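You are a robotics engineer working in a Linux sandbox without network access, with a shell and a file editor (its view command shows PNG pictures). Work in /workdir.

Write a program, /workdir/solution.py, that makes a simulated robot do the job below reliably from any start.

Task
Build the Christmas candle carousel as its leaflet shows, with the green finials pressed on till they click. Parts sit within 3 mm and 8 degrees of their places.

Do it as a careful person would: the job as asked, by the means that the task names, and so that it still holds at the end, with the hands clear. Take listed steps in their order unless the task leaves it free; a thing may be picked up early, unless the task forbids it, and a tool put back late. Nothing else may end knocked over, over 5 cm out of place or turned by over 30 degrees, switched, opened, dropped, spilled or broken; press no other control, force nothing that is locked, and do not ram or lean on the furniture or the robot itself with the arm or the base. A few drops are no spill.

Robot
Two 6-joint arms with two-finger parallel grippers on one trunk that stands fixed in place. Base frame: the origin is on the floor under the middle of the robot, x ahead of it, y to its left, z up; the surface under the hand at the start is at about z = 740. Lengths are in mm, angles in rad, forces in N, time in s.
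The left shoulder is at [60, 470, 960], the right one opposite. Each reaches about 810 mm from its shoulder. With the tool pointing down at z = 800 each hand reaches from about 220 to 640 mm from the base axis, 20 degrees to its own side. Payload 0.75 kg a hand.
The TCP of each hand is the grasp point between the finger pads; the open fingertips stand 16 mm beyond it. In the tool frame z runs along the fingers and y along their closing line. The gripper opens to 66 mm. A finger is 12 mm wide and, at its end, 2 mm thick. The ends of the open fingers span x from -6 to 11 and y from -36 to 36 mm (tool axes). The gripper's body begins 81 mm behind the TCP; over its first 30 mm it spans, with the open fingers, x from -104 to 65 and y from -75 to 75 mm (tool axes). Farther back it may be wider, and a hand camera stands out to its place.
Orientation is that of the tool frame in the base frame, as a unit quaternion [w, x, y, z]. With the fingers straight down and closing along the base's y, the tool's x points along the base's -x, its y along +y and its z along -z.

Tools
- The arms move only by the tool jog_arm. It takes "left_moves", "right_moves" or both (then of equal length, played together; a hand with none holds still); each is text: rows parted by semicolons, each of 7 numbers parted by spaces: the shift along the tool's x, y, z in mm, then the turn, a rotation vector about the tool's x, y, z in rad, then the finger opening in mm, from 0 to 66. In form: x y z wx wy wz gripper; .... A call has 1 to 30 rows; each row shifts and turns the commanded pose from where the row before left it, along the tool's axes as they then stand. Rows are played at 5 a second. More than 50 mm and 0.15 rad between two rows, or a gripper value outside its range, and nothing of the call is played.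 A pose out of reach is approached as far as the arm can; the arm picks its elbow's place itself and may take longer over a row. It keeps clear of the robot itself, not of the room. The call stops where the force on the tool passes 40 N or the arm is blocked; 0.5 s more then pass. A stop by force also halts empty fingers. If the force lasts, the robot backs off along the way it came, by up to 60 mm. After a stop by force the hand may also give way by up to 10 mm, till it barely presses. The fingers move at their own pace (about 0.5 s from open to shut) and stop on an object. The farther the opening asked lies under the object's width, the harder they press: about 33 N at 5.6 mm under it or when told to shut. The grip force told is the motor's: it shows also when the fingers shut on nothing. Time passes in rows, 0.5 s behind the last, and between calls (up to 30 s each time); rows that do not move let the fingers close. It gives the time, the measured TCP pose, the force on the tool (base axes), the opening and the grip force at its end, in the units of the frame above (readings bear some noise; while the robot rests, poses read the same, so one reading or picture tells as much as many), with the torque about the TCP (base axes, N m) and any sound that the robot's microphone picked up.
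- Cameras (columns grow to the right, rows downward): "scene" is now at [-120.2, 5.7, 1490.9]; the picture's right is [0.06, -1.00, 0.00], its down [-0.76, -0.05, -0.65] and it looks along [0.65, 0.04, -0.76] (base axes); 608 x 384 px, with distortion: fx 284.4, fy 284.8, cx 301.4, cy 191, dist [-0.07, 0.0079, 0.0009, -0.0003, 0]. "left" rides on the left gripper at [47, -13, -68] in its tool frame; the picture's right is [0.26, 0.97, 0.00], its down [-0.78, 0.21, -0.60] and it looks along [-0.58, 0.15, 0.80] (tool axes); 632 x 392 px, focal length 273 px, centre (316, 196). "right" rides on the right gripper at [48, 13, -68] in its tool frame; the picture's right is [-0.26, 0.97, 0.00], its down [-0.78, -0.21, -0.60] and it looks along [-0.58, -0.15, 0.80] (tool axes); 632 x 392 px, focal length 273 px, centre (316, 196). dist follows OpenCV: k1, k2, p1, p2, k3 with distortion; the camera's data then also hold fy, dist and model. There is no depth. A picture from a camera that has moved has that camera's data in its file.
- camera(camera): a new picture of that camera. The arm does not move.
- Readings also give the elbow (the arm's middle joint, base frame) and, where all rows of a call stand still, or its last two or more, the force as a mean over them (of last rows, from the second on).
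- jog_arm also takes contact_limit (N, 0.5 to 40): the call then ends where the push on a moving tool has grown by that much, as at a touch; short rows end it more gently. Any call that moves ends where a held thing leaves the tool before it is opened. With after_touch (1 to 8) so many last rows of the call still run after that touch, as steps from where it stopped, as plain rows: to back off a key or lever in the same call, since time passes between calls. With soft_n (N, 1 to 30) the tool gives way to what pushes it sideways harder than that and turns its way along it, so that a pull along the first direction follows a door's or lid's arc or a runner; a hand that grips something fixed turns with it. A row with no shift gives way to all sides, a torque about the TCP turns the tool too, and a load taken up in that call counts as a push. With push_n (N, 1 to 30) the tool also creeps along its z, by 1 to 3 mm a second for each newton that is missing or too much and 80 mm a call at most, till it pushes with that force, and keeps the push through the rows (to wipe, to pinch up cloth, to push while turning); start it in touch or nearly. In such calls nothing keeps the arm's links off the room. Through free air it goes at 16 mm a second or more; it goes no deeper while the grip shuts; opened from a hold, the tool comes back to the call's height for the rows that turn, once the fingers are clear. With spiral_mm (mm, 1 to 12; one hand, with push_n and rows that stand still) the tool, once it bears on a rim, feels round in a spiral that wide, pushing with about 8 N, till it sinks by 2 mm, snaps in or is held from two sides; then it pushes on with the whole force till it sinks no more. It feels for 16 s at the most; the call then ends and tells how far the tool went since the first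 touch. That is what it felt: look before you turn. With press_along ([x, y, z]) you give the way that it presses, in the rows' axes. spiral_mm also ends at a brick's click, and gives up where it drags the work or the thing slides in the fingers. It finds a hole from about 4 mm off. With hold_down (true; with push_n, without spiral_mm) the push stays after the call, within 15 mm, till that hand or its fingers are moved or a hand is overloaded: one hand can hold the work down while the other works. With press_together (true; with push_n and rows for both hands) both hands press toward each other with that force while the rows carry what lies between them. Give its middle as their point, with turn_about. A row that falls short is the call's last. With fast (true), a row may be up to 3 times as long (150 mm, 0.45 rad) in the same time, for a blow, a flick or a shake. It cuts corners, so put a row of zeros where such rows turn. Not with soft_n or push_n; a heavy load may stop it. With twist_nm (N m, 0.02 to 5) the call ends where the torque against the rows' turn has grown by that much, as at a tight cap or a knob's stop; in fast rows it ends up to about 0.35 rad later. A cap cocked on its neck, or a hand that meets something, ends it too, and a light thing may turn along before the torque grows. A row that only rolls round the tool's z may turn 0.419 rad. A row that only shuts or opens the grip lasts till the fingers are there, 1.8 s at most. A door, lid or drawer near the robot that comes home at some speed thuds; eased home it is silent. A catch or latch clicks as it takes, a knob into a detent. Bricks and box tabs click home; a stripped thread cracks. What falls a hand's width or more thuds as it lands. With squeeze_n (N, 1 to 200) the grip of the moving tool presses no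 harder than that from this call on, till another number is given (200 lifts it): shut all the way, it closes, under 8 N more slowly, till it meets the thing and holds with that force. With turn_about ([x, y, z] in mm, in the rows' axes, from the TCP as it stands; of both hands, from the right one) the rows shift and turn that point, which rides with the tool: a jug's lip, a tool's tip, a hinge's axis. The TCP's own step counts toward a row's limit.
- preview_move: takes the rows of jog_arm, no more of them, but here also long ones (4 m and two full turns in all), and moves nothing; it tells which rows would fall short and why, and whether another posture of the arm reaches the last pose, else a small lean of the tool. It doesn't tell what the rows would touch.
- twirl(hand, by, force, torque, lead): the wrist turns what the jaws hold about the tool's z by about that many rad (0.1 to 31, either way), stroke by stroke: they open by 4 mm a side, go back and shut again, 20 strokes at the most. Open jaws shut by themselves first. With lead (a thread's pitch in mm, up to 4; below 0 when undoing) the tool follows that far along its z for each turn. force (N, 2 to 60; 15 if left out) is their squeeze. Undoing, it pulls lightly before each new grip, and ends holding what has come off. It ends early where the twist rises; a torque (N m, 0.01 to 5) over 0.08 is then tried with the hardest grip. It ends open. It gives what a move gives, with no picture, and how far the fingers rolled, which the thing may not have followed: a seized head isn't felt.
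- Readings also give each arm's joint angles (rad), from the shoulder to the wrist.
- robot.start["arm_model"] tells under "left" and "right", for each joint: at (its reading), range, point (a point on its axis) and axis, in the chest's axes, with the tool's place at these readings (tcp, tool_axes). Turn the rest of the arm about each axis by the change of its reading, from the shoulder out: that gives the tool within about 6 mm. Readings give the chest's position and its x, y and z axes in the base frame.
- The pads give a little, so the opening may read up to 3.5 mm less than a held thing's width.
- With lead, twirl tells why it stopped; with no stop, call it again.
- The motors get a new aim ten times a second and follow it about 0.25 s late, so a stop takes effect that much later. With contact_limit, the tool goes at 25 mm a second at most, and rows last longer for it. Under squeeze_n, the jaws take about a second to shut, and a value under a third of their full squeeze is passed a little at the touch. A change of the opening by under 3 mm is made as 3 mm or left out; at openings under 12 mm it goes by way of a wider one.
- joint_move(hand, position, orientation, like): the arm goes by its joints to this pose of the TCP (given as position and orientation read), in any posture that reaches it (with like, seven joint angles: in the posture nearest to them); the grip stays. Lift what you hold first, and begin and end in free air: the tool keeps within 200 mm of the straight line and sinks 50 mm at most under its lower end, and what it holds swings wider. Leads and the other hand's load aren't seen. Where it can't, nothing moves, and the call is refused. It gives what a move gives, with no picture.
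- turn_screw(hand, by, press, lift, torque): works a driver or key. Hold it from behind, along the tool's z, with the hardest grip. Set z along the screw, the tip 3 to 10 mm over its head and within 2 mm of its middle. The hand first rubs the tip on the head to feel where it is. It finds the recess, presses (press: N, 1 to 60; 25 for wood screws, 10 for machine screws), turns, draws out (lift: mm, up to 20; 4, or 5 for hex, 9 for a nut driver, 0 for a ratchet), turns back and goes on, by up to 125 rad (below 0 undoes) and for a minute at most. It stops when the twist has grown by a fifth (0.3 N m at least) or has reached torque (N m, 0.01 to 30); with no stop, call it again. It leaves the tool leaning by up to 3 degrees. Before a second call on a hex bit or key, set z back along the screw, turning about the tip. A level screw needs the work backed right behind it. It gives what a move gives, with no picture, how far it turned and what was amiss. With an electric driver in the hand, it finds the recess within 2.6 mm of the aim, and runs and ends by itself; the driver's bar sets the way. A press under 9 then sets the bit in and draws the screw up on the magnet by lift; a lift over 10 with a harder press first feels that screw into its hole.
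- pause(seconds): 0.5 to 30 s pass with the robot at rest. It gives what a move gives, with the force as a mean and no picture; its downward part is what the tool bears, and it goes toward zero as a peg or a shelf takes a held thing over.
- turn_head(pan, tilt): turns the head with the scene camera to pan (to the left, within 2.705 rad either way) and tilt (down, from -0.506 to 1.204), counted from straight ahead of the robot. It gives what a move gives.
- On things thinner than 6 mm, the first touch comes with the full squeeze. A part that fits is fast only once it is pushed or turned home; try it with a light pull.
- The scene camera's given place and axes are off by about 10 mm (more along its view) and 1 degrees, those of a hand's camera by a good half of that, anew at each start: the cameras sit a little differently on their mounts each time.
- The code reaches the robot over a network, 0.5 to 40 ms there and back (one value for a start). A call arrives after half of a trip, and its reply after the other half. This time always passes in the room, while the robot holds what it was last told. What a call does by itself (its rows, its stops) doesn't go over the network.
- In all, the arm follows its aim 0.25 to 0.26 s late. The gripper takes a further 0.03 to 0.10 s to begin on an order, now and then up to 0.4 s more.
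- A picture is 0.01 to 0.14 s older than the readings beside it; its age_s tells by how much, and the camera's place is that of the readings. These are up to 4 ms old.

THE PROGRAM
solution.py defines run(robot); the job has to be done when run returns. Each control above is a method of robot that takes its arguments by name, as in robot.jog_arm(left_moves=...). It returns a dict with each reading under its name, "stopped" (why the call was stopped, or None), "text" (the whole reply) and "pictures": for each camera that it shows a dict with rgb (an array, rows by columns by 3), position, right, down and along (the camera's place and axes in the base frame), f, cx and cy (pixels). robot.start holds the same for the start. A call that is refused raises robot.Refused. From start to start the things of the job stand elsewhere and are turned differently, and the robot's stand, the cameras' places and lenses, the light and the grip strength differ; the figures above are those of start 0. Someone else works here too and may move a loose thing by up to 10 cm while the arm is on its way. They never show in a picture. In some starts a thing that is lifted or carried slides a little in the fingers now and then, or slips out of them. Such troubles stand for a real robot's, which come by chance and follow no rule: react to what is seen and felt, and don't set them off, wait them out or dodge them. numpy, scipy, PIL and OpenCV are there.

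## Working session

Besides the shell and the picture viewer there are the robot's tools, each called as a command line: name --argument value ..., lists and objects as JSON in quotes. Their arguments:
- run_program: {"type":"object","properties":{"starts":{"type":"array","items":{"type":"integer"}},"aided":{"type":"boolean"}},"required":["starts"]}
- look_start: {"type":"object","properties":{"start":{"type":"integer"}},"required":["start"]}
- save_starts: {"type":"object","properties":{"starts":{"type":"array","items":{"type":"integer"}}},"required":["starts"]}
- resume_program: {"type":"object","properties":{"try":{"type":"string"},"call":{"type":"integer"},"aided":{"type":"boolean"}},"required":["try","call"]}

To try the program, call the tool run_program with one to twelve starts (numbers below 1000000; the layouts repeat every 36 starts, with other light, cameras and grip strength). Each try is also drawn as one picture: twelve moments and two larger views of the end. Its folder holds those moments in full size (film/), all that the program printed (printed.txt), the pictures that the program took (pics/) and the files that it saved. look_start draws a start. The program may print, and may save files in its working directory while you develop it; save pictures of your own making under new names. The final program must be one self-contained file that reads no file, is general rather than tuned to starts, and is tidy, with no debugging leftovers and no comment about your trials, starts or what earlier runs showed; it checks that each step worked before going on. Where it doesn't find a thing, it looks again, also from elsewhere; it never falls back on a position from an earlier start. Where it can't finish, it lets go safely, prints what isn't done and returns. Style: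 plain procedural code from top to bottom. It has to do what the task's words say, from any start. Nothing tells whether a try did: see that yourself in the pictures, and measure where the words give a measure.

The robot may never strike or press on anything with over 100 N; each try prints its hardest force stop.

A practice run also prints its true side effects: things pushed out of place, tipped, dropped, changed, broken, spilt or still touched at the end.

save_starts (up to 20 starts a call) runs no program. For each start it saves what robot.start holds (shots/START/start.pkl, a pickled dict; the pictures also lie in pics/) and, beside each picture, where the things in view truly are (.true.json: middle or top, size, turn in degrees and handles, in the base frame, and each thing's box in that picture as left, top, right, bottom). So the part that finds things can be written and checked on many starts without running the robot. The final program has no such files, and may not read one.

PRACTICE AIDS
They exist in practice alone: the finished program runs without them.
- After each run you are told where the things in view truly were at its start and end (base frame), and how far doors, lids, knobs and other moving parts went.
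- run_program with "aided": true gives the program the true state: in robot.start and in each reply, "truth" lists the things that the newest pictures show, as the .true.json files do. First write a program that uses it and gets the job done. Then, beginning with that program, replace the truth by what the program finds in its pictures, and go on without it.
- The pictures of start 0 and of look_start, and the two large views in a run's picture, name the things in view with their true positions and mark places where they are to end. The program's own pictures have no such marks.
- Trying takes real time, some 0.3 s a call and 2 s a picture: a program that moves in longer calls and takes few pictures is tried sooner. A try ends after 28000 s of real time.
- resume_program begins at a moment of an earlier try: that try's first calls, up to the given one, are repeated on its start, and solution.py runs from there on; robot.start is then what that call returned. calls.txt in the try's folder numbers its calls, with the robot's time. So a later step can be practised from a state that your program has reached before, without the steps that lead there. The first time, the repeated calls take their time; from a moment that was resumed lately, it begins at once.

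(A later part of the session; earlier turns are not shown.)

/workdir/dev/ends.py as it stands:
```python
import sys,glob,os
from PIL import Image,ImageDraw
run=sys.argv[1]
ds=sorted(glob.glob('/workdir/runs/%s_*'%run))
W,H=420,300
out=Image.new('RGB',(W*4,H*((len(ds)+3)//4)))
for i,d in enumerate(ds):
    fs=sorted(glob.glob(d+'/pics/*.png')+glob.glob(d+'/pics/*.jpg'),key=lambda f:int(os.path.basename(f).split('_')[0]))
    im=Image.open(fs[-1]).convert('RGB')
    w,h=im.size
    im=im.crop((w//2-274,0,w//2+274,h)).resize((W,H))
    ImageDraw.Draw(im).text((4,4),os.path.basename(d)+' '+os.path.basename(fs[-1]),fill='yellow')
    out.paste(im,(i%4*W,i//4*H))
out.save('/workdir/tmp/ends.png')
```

View /workdir/tmp/a.png

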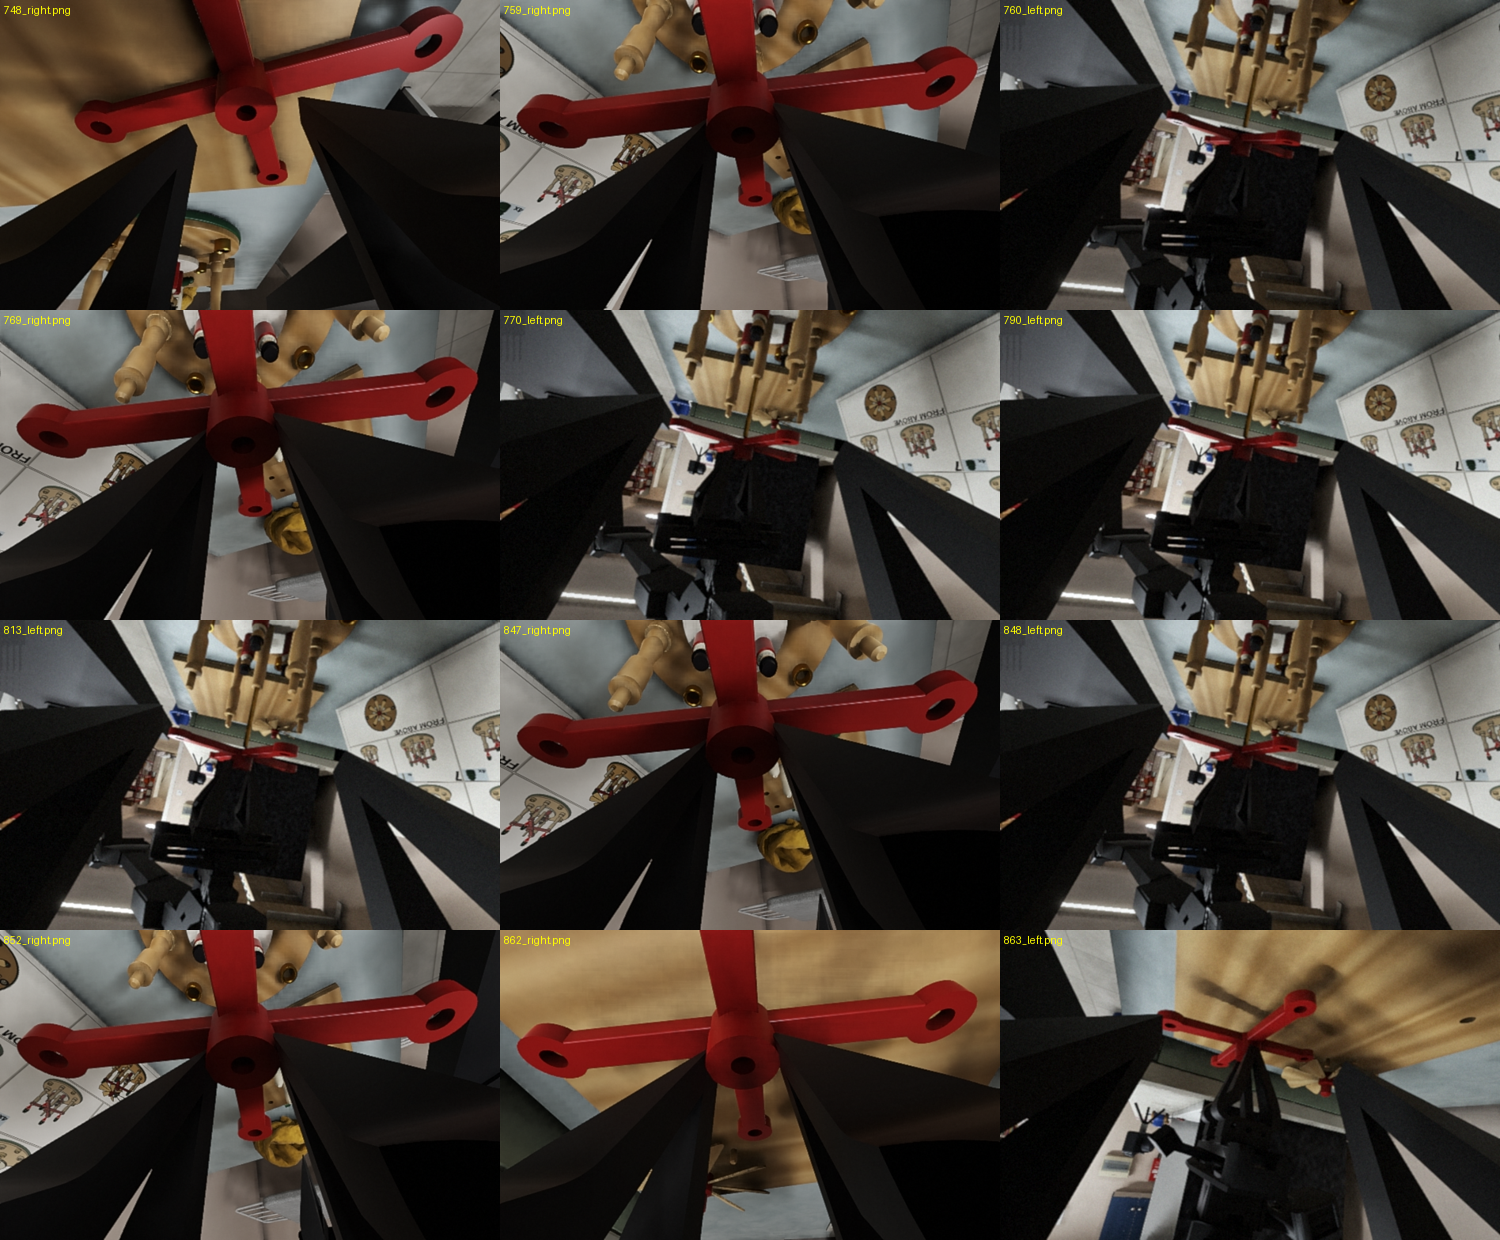

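run_program --starts '[408,409,410,411,412,413,414,415,416,417,418,419]'

```text
start 408: the program ran to its end; ended at 1616 s after 1279 calls; force stops 0; side effects: none; picture: runs/041_start408/film.png
truly, at the start (base frame, mm): turned pillar middle [486.0, 436.0, 811.0], turned -90.0 degrees; carousel candle middle [432.0, 436.0, 782.0], turned -90.0 degrees; turned pillar middle [486.0, 382.0, 811.0], turned -90.0 degrees; carousel candle middle [432.0, 382.0, 782.0], turned -90.0 degrees; turned pillar middle [486.0, 328.0, 811.0], turned -90.0 degrees; carousel candle middle [432.0, 328.0, 782.0], turned -90.0 degrees; turned pillar middle [486.0, 274.0, 811.0], turned -90.0 degrees; carousel candle middle [432.0, 274.0, 782.0], turned -90.0 degrees; carol singer middle [261.0, 369.0, 749.0], turned 71.0 degrees; carol singer middle [358.0, 348.0, 783.0], turned 12.0 degrees; carol singer middle [404.0, 505.0, 749.0], turned -176.0 degrees; carousel platform middle [493.0, -105.0, 831.0], turned -80.0 degrees; red top cross middle [328.0, -153.0, 769.0], turned -80.0 degrees; wooden rotor middle [465.0, -312.0, 776.0], turned -28.0 degrees; green finial middle [336.0, 479.0, 748.0], turned 102.0 degrees; green finial middle [386.0, 420.0, 766.0], turned 101.0 degrees
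truly, at the end (base frame, mm): turned pillar middle [327.0, 130.0, 826.0], turned -143.0 degrees; carousel candle middle [357.0, 187.0, 796.0], turned 169.0 degrees; turned pillar middle [419.0, 177.0, 826.0], turned -153.0 degrees; carousel candle middle [317.0, 66.0, 796.0], turned -12.0 degrees; turned pillar middle [373.0, 37.0, 826.0], turned -109.0 degrees; carousel candle middle [476.0, 147.0, 796.0], turned -161.0 degrees; turned pillar middle [467.0, 84.0, 826.0], turned 132.0 degrees; carousel candle middle [436.0, 28.0, 796.0], turned -34.0 degrees; carol singer middle [370.0, 123.0, 805.0], turned -17.0 degrees; carol singer middle [395.0, 77.0, 805.0], turned -6.0 degrees; carol singer middle [424.0, 122.0, 805.0], turned -86.0 degrees; carousel platform middle [396.0, 107.0, 846.0], turned -2.0 degrees; red top cross middle [397.0, 107.0, 884.0], turned -63.0 degrees; wooden rotor middle [397.0, 107.0, 933.0], turned 103.0 degrees; green finial middle [327.0, 130.0, 894.0], turned 101.0 degrees; green finial middle [467.0, 84.0, 894.0], turned -126.0 degrees

start 409: the program ran to its end; ended at 1487 s after 1244 calls; force stops 0; side effects: none; picture: runs/041_start409/film.png
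truly, at the start (base frame, mm): turned pillar middle [611.0, 279.0, 811.0], turned -89.0 degrees; carousel candle middle [557.0, 279.0, 782.0], turned -89.0 degrees; turned pillar middle [612.0, 225.0, 811.0], turned -89.0 degrees; carousel candle middle [558.0, 225.0, 782.0], turned -89.0 degrees; turned pillar middle [612.0, 171.0, 811.0], turned -89.0 degrees; carousel candle middle [558.0, 171.0, 782.0], turned -89.0 degrees; turned pillar middle [613.0, 117.0, 811.0], turned -89.0 degrees; carousel candle middle [559.0, 117.0, 782.0], turned -89.0 degrees; carol singer middle [497.0, 192.0, 783.0], turned -13.0 degrees; carol singer middle [453.0, 97.0, 783.0], turned -92.0 degrees; carol singer middle [489.0, 149.0, 783.0], turned 171.0 degrees; carousel platform middle [592.0, -243.0, 831.0], turned -82.0 degrees; red top cross middle [426.0, -286.0, 769.0], turned -82.0 degrees; wooden rotor middle [536.0, -450.0, 776.0], turned -167.0 degrees; green finial middle [486.0, 380.0, 748.0], turned 126.0 degrees; green finial middle [489.0, 224.0, 766.0], turned -97.0 degrees
truly, at the end (base frame, mm): turned pillar middle [475.0, 28.0, 826.0], turned -119.0 degrees; carousel candle middle [420.0, -3.0, 796.0], turned -118.0 degrees; turned pillar middle [430.0, -66.0, 826.0], turned -154.0 degrees; carousel candle middle [538.0, 38.0, 796.0], turned -176.0 degrees; turned pillar middle [523.0, -111.0, 826.0], turned -112.0 degrees; carousel candle middle [461.0, -122.0, 796.0], turned -54.0 degrees; turned pillar middle [569.0, -18.0, 826.0], turned -147.0 degrees; carol singer middle [483.0, -15.0, 805.0], turned 4.0 degrees; carol singer middle [530.0, -41.0, 805.0], turned -16.0 degrees; carol singer middle [484.0, -69.0, 805.0], turned 140.0 degrees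; carousel platform middle [499.0, -42.0, 846.0], turned -28.0 degrees; red top cross middle [500.0, -42.0, 884.0], turned -26.0 degrees; wooden rotor middle [499.0, -41.0, 933.0], turned -104.0 degrees; green finial middle [430.0, -66.0, 894.0], turned -167.0 degrees; green finial middle [569.0, -18.0, 894.0], turned 82.0 degrees; green finial middle [523.0, -111.0, 894.0], turned 126.0 degrees

start 410: the program ran to its end; ended at 1645 s after 1357 calls; force stops 0; side effects: none; picture: runs/041_start410/film.png
truly, at the start (base frame, mm): turned pillar middle [486.0, 336.0, 811.0], turned -90.0 degrees; carousel candle middle [432.0, 336.0, 782.0], turned -90.0 degrees; turned pillar middle [486.0, 282.0, 811.0], turned -90.0 degrees; carousel candle middle [432.0, 282.0, 782.0], turned -90.0 degrees; turned pillar middle [486.0, 228.0, 811.0], turned -90.0 degrees; carousel candle middle [432.0, 228.0, 782.0], turned -90.0 degrees; turned pillar middle [486.0, 174.0, 811.0], turned -90.0 degrees; carousel candle middle [432.0, 174.0, 782.0], turned -90.0 degrees; carol singer middle [391.0, 116.0, 759.0], turned 40.0 degrees; carol singer middle [400.0, 237.0, 783.0], turned -3.0 degrees; carol singer middle [371.0, 300.0, 783.0], turned 167.0 degrees; carousel platform middle [492.0, -213.0, 831.0], turned -81.0 degrees; red top cross middle [294.0, -254.0, 769.0], turned 22.0 degrees; wooden rotor middle [423.0, -419.0, 776.0], turned -81.0 degrees; green finial middle [372.0, 373.0, 748.0], turned 87.0 degrees; green finial middle [342.0, 250.0, 766.0], turned 35.0 degrees
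truly, at the end (base frame, mm): turned pillar middle [341.0, 4.0, 826.0], turned -130.0 degrees; carousel candle middle [370.0, 61.0, 796.0], turned -167.0 degrees; turned pillar middle [433.0, 53.0, 826.0], turned -151.0 degrees; carousel candle middle [333.0, -60.0, 796.0], turned -93.0 degrees; turned pillar middle [390.0, -88.0, 826.0], turned -115.0 degrees; carousel candle middle [489.0, 24.0, 796.0], turned 90.0 degrees; turned pillar middle [482.0, -39.0, 826.0], turned 108.0 degrees; carousel candle middle [453.0, -96.0, 796.0], turned 54.0 degrees; carol singer middle [397.0, 10.0, 805.0], turned -159.0 degrees; carol singer middle [442.0, -19.0, 805.0], turned -134.0 degrees; carol singer middle [394.0, -43.0, 805.0], turned 111.0 degrees; carousel platform middle [411.0, -17.0, 846.0], turned -33.0 degrees; red top cross middle [411.0, -17.0, 884.0], turned 118.0 degrees; wooden rotor middle [411.0, -17.0, 933.0], turned 27.0 degrees; green finial middle [341.0, 4.0, 894.0], turned -133.0 degrees; green finial middle [390.0, -88.0, 894.0], turned 167.0 degrees

start 411: the program ran to its end; ended at 1571 s after 1272 calls; force stops 0; side effects: none; picture: runs/041_start411/film.png
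truly, at the start (base frame, mm): turned pillar middle [563.0, 270.0, 811.0], turned -92.0 degrees; carousel candle middle [509.0, 272.0, 782.0], turned -92.0 degrees; turned pillar middle [562.0, 216.0, 811.0], turned -92.0 degrees; carousel candle middle [508.0, 218.0, 782.0], turned -92.0 degrees; turned pillar middle [560.0, 162.0, 811.0], turned -92.0 degrees; carousel candle middle [506.0, 164.0, 782.0], turned -92.0 degrees; turned pillar middle [559.0, 108.0, 811.0], turned -92.0 degrees; carousel candle middle [505.0, 110.0, 782.0], turned -92.0 degrees; carol singer middle [429.0, 158.0, 783.0], turned -134.0 degrees; carol singer middle [617.0, 224.0, 749.0], turned 90.0 degrees; carol singer middle [487.0, 310.0, 765.0], turned 131.0 degrees; carousel platform middle [595.0, -250.0, 831.0], turned -79.0 degrees; red top cross middle [397.0, -303.0, 769.0], turned -95.0 degrees; wooden rotor middle [640.0, -434.0, 777.0], turned -90.0 degrees; green finial middle [334.0, 323.0, 748.0], turned 159.0 degrees; green finial middle [374.0, 101.0, 766.0], turned 160.0 degrees
truly, at the end (base frame, mm): turned pillar middle [476.0, 30.0, 827.0], turned -119.0 degrees; carousel candle middle [420.0, -2.0, 796.0], turned -140.0 degrees; turned pillar middle [524.0, -110.0, 827.0], turned -78.0 degrees; turned pillar middle [431.0, -64.0, 826.0], turned -128.0 degrees; carousel candle middle [462.0, -121.0, 796.0], turned -49.0 degrees; turned pillar middle [570.0, -16.0, 826.0], turned -178.0 degrees; carousel candle middle [580.0, -79.0, 796.0], turned 45.0 degrees; carol singer middle [531.0, -38.0, 805.0], turned -95.0 degrees; carol singer middle [482.0, -15.0, 805.0], turned -65.0 degrees; carol singer middle [486.0, -68.0, 805.0], turned 82.0 degrees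; carousel platform middle [500.0, -40.0, 846.0], turned -26.0 degrees; red top cross middle [500.0, -40.0, 884.0], turned -26.0 degrees; wooden rotor middle [500.0, -40.0, 933.0], turned -56.0 degrees; green finial middle [431.0, -64.0, 894.0], turned -139.0 degrees; green finial middle [570.0, -16.0, 894.0], turned 166.0 degrees; green finial middle [476.0, 30.0, 894.0], turned 147.0 degrees

start 412: the program ran to its end; ended at 1491 s after 1281 calls; force stops 0; side effects: none; picture: runs/041_start412/film.png
truly, at the start (base frame, mm): turned pillar middle [586.0, 386.0, 811.0], turned -90.0 degrees; carousel candle middle [532.0, 386.0, 782.0], turned -90.0 degrees; turned pillar middle [586.0, 332.0, 811.0], turned -90.0 degrees; carousel candle middle [532.0, 332.0, 782.0], turned -90.0 degrees; turned pillar middle [586.0, 278.0, 811.0], turned -90.0 degrees; carousel candle middle [532.0, 278.0, 782.0], turned -90.0 degrees; turned pillar middle [586.0, 224.0, 811.0], turned -90.0 degrees; carousel candle middle [532.0, 224.0, 782.0], turned -90.0 degrees; carol singer middle [431.0, 249.0, 783.0], turned 3.0 degrees; carol singer middle [478.0, 305.0, 783.0], turned -90.0 degrees; carol singer middle [444.0, 293.0, 783.0], turned -173.0 degrees; carousel platform middle [575.0, -159.0, 831.0], turned -87.0 degrees; red top cross middle [371.0, -199.0, 769.0], turned -110.0 degrees; wooden rotor middle [574.0, -313.0, 776.0], turned 180.0 degrees; green finial middle [351.0, 371.0, 748.0], turned 127.0 degrees; green finial middle [400.0, 220.0, 766.0], turned 74.0 degrees
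truly, at the end (base frame, mm): turned pillar middle [430.0, 79.0, 826.0], turned -125.0 degrees; carousel candle middle [461.0, 135.0, 796.0], turned -101.0 degrees; turned pillar middle [524.0, 124.0, 826.0], turned -147.0 degrees; carousel candle middle [419.0, 17.0, 796.0], turned -94.0 degrees; turned pillar middle [476.0, -15.0, 826.0], turned -114.0 degrees; carousel candle middle [579.0, 94.0, 796.0], turned 137.0 degrees; turned pillar middle [569.0, 31.0, 826.0], turned 144.0 degrees; carousel candle middle [539.0, -25.0, 796.0], turned -20.0 degrees; carol singer middle [501.0, 24.0, 805.0], turned -21.0 degrees; carol singer middle [472.0, 69.0, 805.0], turned -159.0 degrees; carol singer middle [526.0, 71.0, 805.0], turned 52.0 degrees; carousel platform middle [499.0, 55.0, 846.0], turned 2.0 degrees; red top cross middle [500.0, 54.0, 884.0], turned 116.0 degrees; wooden rotor middle [499.0, 55.0, 933.0], turned -73.0 degrees; green finial middle [476.0, -15.0, 894.0], turned 138.0 degrees; green finial middle [570.0, 31.0, 894.0], turned 91.0 degrees

start 413: the program ran to its end; ended at 1525 s after 1262 calls; force stops 0; side effects: none; picture: runs/041_start413/film.png
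truly, at the start (base frame, mm): turned pillar middle [486.0, 336.0, 811.0], turned -90.0 degrees; carousel candle middle [432.0, 336.0, 782.0], turned -90.0 degrees; turned pillar middle [486.0, 282.0, 811.0], turned -90.0 degrees; carousel candle middle [432.0, 282.0, 782.0], turned -90.0 degrees; turned pillar middle [486.0, 228.0, 811.0], turned -90.0 degrees; carousel candle middle [432.0, 228.0, 782.0], turned -90.0 degrees; turned pillar middle [486.0, 174.0, 811.0], turned -90.0 degrees; carousel candle middle [432.0, 174.0, 782.0], turned -90.0 degrees; carol singer middle [388.0, 276.0, 783.0], turned 58.0 degrees; carol singer middle [265.0, 163.0, 749.0], turned -98.0 degrees; carol singer middle [379.0, 219.0, 783.0], turned -157.0 degrees; carousel platform middle [482.0, -199.0, 831.0], turned -85.0 degrees; red top cross middle [315.0, -234.0, 769.0], turned -85.0 degrees; wooden rotor middle [472.0, -382.0, 777.0], turned 6.0 degrees; green finial middle [296.0, 404.0, 748.0], turned 86.0 degrees; green finial middle [411.0, 119.0, 754.0], turned -109.0 degrees
truly, at the end (base frame, mm): turned pillar middle [340.0, 4.0, 826.0], turned -108.0 degrees; carousel candle middle [369.0, 60.0, 796.0], turned -99.0 degrees; turned pillar middle [432.0, 52.0, 826.0], turned -151.0 degrees; carousel candle middle [331.0, -60.0, 796.0], turned -10.0 degrees; turned pillar middle [388.0, -88.0, 826.0], turned -156.0 degrees; carousel candle middle [489.0, 22.0, 796.0], turned 95.0 degrees; carousel candle middle [451.0, -97.0, 796.0], turned -13.0 degrees; carol singer middle [392.0, -43.0, 805.0], turned -1.0 degrees; carol singer middle [398.0, 10.0, 805.0], turned -13.0 degrees; carol singer middle [442.0, -21.0, 805.0], turned 15.0 degrees; carousel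 platform middle [411.0, -18.0, 846.0], turned -36.0 degrees; red top cross middle [410.0, -18.0, 884.0], turned -153.0 degrees; wooden rotor middle [411.0, -18.0, 933.0], turned 70.0 degrees; green finial middle [432.0, 52.0, 894.0], turned 41.0 degrees; green finial middle [340.0, 4.0, 894.0], turned 71.0 degrees; green finial middle [480.0, -41.0, 894.0], turned 120.0 degrees

start 414: the program ran to its end; ended at 1542 s after 1291 calls; force stops 0; side effects: none; picture: runs/041_start414/film.png
truly, at the start (base frame, mm): turned pillar middle [587.0, 427.0, 811.0], turned -96.0 degrees; carousel candle middle [534.0, 433.0, 782.0], turned -96.0 degrees; turned pillar middle [582.0, 374.0, 811.0], turned -96.0 degrees; carousel candle middle [528.0, 379.0, 782.0], turned -96.0 degrees; turned pillar middle [576.0, 320.0, 811.0], turned -96.0 degrees; carousel candle middle [523.0, 325.0, 782.0], turned -96.0 degrees; turned pillar middle [571.0, 266.0, 811.0], turned -96.0 degrees; carousel candle middle [517.0, 272.0, 782.0], turned -96.0 degrees; carol singer middle [403.0, 317.0, 783.0], turned 82.0 degrees; carol singer middle [492.0, 502.0, 749.0], turned -171.0 degrees; carol singer middle [445.0, 305.0, 783.0], turned -50.0 degrees; carousel platform middle [581.0, -114.0, 831.0], turned -84.0 degrees; red top cross middle [384.0, -137.0, 769.0], turned 13.0 degrees; wooden rotor middle [560.0, -255.0, 776.0], turned -84.0 degrees; green finial middle [353.0, 474.0, 748.0], turned 93.0 degrees; green finial middle [475.0, 364.0, 766.0], turned 42.0 degrees
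truly, at the end (base frame, mm): turned pillar middle [434.0, 138.0, 827.0], turned -132.0 degrees; carousel candle middle [464.0, 194.0, 796.0], turned -154.0 degrees; turned pillar middle [527.0, 182.0, 826.0], turned -142.0 degrees; carousel candle middle [422.0, 75.0, 796.0], turned -65.0 degrees; turned pillar middle [478.0, 44.0, 826.0], turned -114.0 degrees; carousel candle middle [583.0, 151.0, 796.0], turned 121.0 degrees; turned pillar middle [572.0, 89.0, 827.0], turned 122.0 degrees; carousel candle middle [541.0, 33.0, 796.0], turned -5.0 degrees; carol singer middle [530.0, 128.0, 805.0], turned 123.0 degrees; carol singer middle [476.0, 129.0, 805.0], turned 28.0 degrees; carol singer middle [502.0, 82.0, 805.0], turned -111.0 degrees; carousel platform middle [503.0, 113.0, 846.0], turned -2.0 degrees; red top cross middle [503.0, 114.0, 884.0], turned 25.0 degrees; wooden rotor middle [503.0, 113.0, 933.0], turned -32.0 degrees; green finial middle [527.0, 182.0, 894.0], turned 91.0 degrees; green finial middle [478.0, 44.0, 894.0], turned 175.0 degrees

start 415: the program ran to its end; ended at 1798 s after 1449 calls; force stops 0; side effects: none; picture: runs/041_start415/film.png
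truly, at the start (base frame, mm): turned pillar middle [567.0, 271.0, 811.0], turned -94.0 degrees; carousel candle middle [513.0, 274.0, 782.0], turned -94.0 degrees; turned pillar middle [564.0, 217.0, 811.0], turned -94.0 degrees; carousel candle middle [510.0, 220.0, 782.0], turned -94.0 degrees; turned pillar middle [560.0, 163.0, 811.0], turned -94.0 degrees; carousel candle middle [507.0, 166.0, 782.0], turned -94.0 degrees; turned pillar middle [557.0, 109.0, 811.0], turned -94.0 degrees; carousel candle middle [503.0, 113.0, 782.0], turned -94.0 degrees; carol singer middle [426.0, 177.0, 783.0], turned 82.0 degrees; carol singer middle [594.0, 106.0, 765.0], turned 151.0 degrees; carol singer middle [404.0, 215.0, 783.0], turned 155.0 degrees; carousel platform middle [555.0, -239.0, 831.0], turned -86.0 degrees; red top cross middle [374.0, -333.0, 769.0], turned -21.0 degrees; wooden rotor middle [557.0, -441.0, 776.0], turned 8.0 degrees; green finial middle [303.0, 353.0, 748.0], turned 154.0 degrees; green finial middle [434.0, 101.0, 766.0], turned 81.0 degrees
truly, at the end (base frame, mm): turned pillar middle [380.0, -15.0, 826.0], turned -129.0 degrees; carousel candle middle [410.0, 41.0, 796.0], turned -147.0 degrees; turned pillar middle [473.0, 31.0, 826.0], turned -153.0 degrees; carousel candle middle [370.0, -78.0, 796.0], turned -162.0 degrees; turned pillar middle [426.0, -109.0, 826.0], turned -147.0 degrees; carousel candle middle [529.0, 1.0, 796.0], turned 147.0 degrees; turned pillar middle [519.0, -62.0, 826.0], turned -113.0 degrees; carousel candle middle [489.0, -118.0, 796.0], turned 50.0 degrees; carol singer middle [481.0, -40.0, 805.0], turned -70.0 degrees; carol singer middle [436.0, -12.0, 805.0], turned 132.0 degrees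; carol singer middle [434.0, -65.0, 805.0], turned 69.0 degrees; carousel platform middle [450.0, -39.0, 846.0], turned -32.0 degrees; red top cross middle [449.0, -39.0, 884.0], turned -63.0 degrees; wooden rotor middle [450.0, -39.0, 933.0], turned 73.0 degrees; green finial middle [426.0, -109.0, 894.0], turned 174.0 degrees; green finial middle [473.0, 31.0, 894.0], turned 16.0 degrees

start 416: the program ran to its end; ended at 1613 s after 1322 calls; force stops 0; side effects: none; picture: runs/041_start416/film.png
truly, at the start (base frame, mm): turned pillar middle [525.0, 436.0, 811.0], turned -91.0 degrees; carousel candle middle [471.0, 436.0, 782.0], turned -91.0 degrees; turned pillar middle [524.0, 382.0, 811.0], turned -91.0 degrees; carousel candle middle [470.0, 382.0, 782.0], turned -91.0 degrees; turned pillar middle [523.0, 328.0, 811.0], turned -91.0 degrees; carousel candle middle [469.0, 328.0, 782.0], turned -91.0 degrees; turned pillar middle [522.0, 274.0, 811.0], turned -91.0 degrees; carousel candle middle [468.0, 274.0, 782.0], turned -91.0 degrees; carol singer middle [591.0, 323.0, 749.0], turned 93.0 degrees; carol singer middle [298.0, 280.0, 749.0], turned 101.0 degrees; carol singer middle [446.0, 224.0, 749.0], turned 130.0 degrees; carousel platform middle [558.0, -112.0, 831.0], turned -96.0 degrees; red top cross middle [355.0, -98.0, 769.0], turned -166.0 degrees; wooden rotor middle [508.0, -245.0, 776.0], turned -96.0 degrees; green finial middle [294.0, 472.0, 748.0], turned -88.0 degrees; green finial middle [400.0, 311.0, 766.0], turned -89.0 degrees
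truly, at the end (base frame, mm): turned pillar middle [390.0, 111.0, 826.0], turned -136.0 degrees; carousel candle middle [420.0, 168.0, 796.0], turned -176.0 degrees; turned pillar middle [484.0, 157.0, 826.0], turned -138.0 degrees; carousel candle middle [380.0, 48.0, 796.0], turned -78.0 degrees; turned pillar middle [436.0, 18.0, 826.0], turned -109.0 degrees; carousel candle middle [539.0, 126.0, 796.0], turned 85.0 degrees; turned pillar middle [529.0, 64.0, 826.0], turned -164.0 degrees; carousel candle middle [499.0, 7.0, 796.0], turned 5.0 degrees; carol singer middle [434.0, 106.0, 805.0], turned -20.0 degrees; carol singer middle [488.0, 101.0, 805.0], turned 160.0 degrees; carol singer middle [457.0, 57.0, 805.0], turned -81.0 degrees; carousel platform middle [460.0, 88.0, 846.0], turned -125.0 degrees; red top cross middle [459.0, 88.0, 884.0], turned -154.0 degrees; wooden rotor middle [460.0, 88.0, 933.0], turned 25.0 degrees; green finial middle [436.0, 18.0, 894.0], turned -140.0 degrees; green finial middle [529.0, 64.0, 894.0], turned 79.0 degrees

start 417: the program ran to its end; ended at 1540 s after 1295 calls; force stops 0; side effects: none; picture: runs/041_start417/film.png
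truly, at the start (base frame, mm): turned pillar middle [586.0, 386.0, 811.0], turned -90.0 degrees; carousel candle middle [532.0, 386.0, 782.0], turned -90.0 degrees; turned pillar middle [586.0, 332.0, 811.0], turned -90.0 degrees; carousel candle middle [532.0, 332.0, 782.0], turned -90.0 degrees; turned pillar middle [586.0, 278.0, 811.0], turned -90.0 degrees; carousel candle middle [532.0, 278.0, 782.0], turned -90.0 degrees; turned pillar middle [586.0, 224.0, 811.0], turned -90.0 degrees; carousel candle middle [532.0, 224.0, 782.0], turned -90.0 degrees; carol singer middle [485.0, 316.0, 783.0], turned -77.0 degrees; carol singer middle [525.0, 422.0, 765.0], turned 62.0 degrees; carol singer middle [465.0, 276.0, 783.0], turned -94.0 degrees; carousel platform middle [589.0, -130.0, 831.0], turned -82.0 degrees; red top cross middle [423.0, -173.0, 769.0], turned -82.0 degrees; wooden rotor middle [627.0, -320.0, 776.0], turned -165.0 degrees; green finial middle [343.0, 406.0, 748.0], turned 134.0 degrees; green finial middle [445.0, 224.0, 766.0], turned 35.0 degrees
truly, at the end (base frame, mm): turned pillar middle [428.0, 78.0, 826.0], turned -125.0 degrees; carousel candle middle [457.0, 134.0, 796.0], turned -168.0 degrees; turned pillar middle [520.0, 125.0, 826.0], turned -145.0 degrees; carousel candle middle [418.0, 14.0, 796.0], turned -93.0 degrees; turned pillar middle [476.0, -15.0, 826.0], turned -112.0 degrees; carousel candle middle [577.0, 96.0, 796.0], turned 138.0 degrees; turned pillar middle [568.0, 32.0, 826.0], turned 142.0 degrees; carousel candle middle [539.0, -24.0, 796.0], turned -16.0 degrees; carol singer middle [526.0, 69.0, 805.0], turned 138.0 degrees; carol singer middle [473.0, 72.0, 805.0], turned 61.0 degrees; carol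 singer middle [496.0, 24.0, 805.0], turned -147.0 degrees; carousel platform middle [498.0, 55.0, 846.0], turned -123.0 degrees; red top cross middle [498.0, 55.0, 884.0], turned 27.0 degrees; wooden rotor middle [499.0, 55.0, 933.0], turned -65.0 degrees; green finial middle [520.0, 125.0, 894.0], turned 48.0 degrees; green finial middle [476.0, -15.0, 894.0], turned 164.0 degrees

start 418: the program ran to its end; ended at 1783 s after 1448 calls; force stops 0; side effects: none; picture: runs/041_start418/film.png
truly, at the start (base frame, mm): turned pillar middle [501.0, 382.0, 811.0], turned -90.0 degrees; carousel candle middle [447.0, 382.0, 782.0], turned -90.0 degrees; turned pillar middle [501.0, 328.0, 811.0], turned -90.0 degrees; carousel candle middle [447.0, 328.0, 782.0], turned -90.0 degrees; turned pillar middle [501.0, 274.0, 811.0], turned -90.0 degrees; carousel candle middle [447.0, 274.0, 782.0], turned -90.0 degrees; turned pillar middle [501.0, 220.0, 811.0], turned -90.0 degrees; carousel candle middle [447.0, 220.0, 782.0], turned -90.0 degrees; carol singer middle [401.0, 376.0, 783.0], turned -122.0 degrees; carol singer middle [403.0, 202.0, 783.0], turned 33.0 degrees; carol singer middle [466.0, 441.0, 749.0], turned 172.0 degrees; carousel platform middle [504.0, -134.0, 831.0], turned -85.0 degrees; red top cross middle [306.0, -157.0, 769.0], turned -2.0 degrees; wooden rotor middle [490.0, -339.0, 776.0], turned 88.0 degrees; green finial middle [271.0, 414.0, 748.0], turned 126.0 degrees; green finial middle [320.0, 316.0, 766.0], turned 171.0 degrees
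truly, at the end (base frame, mm): turned pillar middle [470.0, 30.0, 826.0], turned -62.0 degrees; carousel candle middle [361.0, 134.0, 796.0], turned -102.0 degrees; turned pillar middle [331.0, 78.0, 826.0], turned -113.0 degrees; carousel candle middle [321.0, 14.0, 796.0], turned -11.0 degrees; turned pillar middle [424.0, 124.0, 827.0], turned -154.0 degrees; turned pillar middle [377.0, -16.0, 826.0], turned -110.0 degrees; carousel candle middle [440.0, -25.0, 796.0], turned 49.0 degrees; carol singer middle [383.0, 29.0, 805.0], turned -19.0 degrees; carol singer middle [431.0, 53.0, 805.0], turned -138.0 degrees; carol singer middle [387.0, 82.0, 805.0], turned -19.0 degrees; carousel platform middle [400.0, 55.0, 846.0], turned -33.0 degrees; red top cross middle [401.0, 54.0, 884.0], turned -64.0 degrees; wooden rotor middle [400.0, 54.0, 933.0], turned -154.0 degrees; green finial middle [424.0, 124.0, 894.0], turned -127.0 degrees; green finial middle [377.0, -16.0, 894.0], turned -178.0 degrees; green finial middle [331.0, 78.0, 894.0], turned -96.0 degrees

start 419: the program ran to its end; ended at 1404 s after 1139 calls; force stops 0; side effects: none; picture: runs/041_start419/film.png
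truly, at the start (base frame, mm): turned pillar middle [541.0, 286.0, 811.0], turned -90.0 degrees; carousel candle middle [487.0, 286.0, 782.0], turned -90.0 degrees; turned pillar middle [542.0, 232.0, 811.0], turned -90.0 degrees; carousel candle middle [488.0, 232.0, 782.0], turned -90.0 degrees; turned pillar middle [542.0, 178.0, 811.0], turned -90.0 degrees; carousel candle middle [488.0, 178.0, 782.0], turned -90.0 degrees; turned pillar middle [542.0, 124.0, 811.0], turned -90.0 degrees; carousel candle middle [488.0, 124.0, 782.0], turned -90.0 degrees; carol singer middle [574.0, 278.0, 766.0], turned 103.0 degrees; carol singer middle [316.0, 155.0, 749.0], turned -103.0 degrees; carol singer middle [385.0, 257.0, 783.0], turned 3.0 degrees; carousel platform middle [535.0, -271.0, 831.0], turned -86.0 degrees; red top cross middle [367.0, -303.0, 769.0], turned -86.0 degrees; wooden rotor middle [510.0, -411.0, 776.0], turned -86.0 degrees; green finial middle [293.0, 306.0, 748.0], turned -175.0 degrees; green finial middle [360.0, 200.0, 766.0], turned -167.0 degrees
truly, at the end (base frame, mm): turned pillar middle [379.0, -17.0, 826.0], turned -111.0 degrees; carousel candle middle [410.0, 39.0, 796.0], turned -87.0 degrees; turned pillar middle [472.0, 28.0, 826.0], turned -152.0 degrees; carousel candle middle [368.0, -80.0, 796.0], turned -5.0 degrees; turned pillar middle [423.0, -111.0, 826.0], turned -150.0 degrees; carousel candle middle [528.0, -2.0, 796.0], turned 136.0 degrees; turned pillar middle [517.0, -65.0, 826.0], turned 165.0 degrees; carousel candle middle [487.0, -121.0, 796.0], turned -27.0 degrees; carol singer middle [430.0, -66.0, 805.0], turned -95.0 degrees; carol singer middle [436.0, -13.0, 805.0], turned 113.0 degrees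; carol singer middle [479.0, -44.0, 805.0], turned -1.0 degrees; carousel platform middle [448.0, -41.0, 846.0], turned -37.0 degrees; red top cross middle [448.0, -41.0, 884.0], turned 26.0 degrees; wooden rotor middle [449.0, -41.0, 933.0], turned -22.0 degrees; green finial middle [472.0, 28.0, 894.0], turned 47.0 degrees; green finial middle [423.0, -111.0, 894.0], turned 154.0 degrees
```

```bash
cd /workdir; cat runs/041_*/printed.txt | wc -c; python3 dev/ends.py 041
```

```text
0
```

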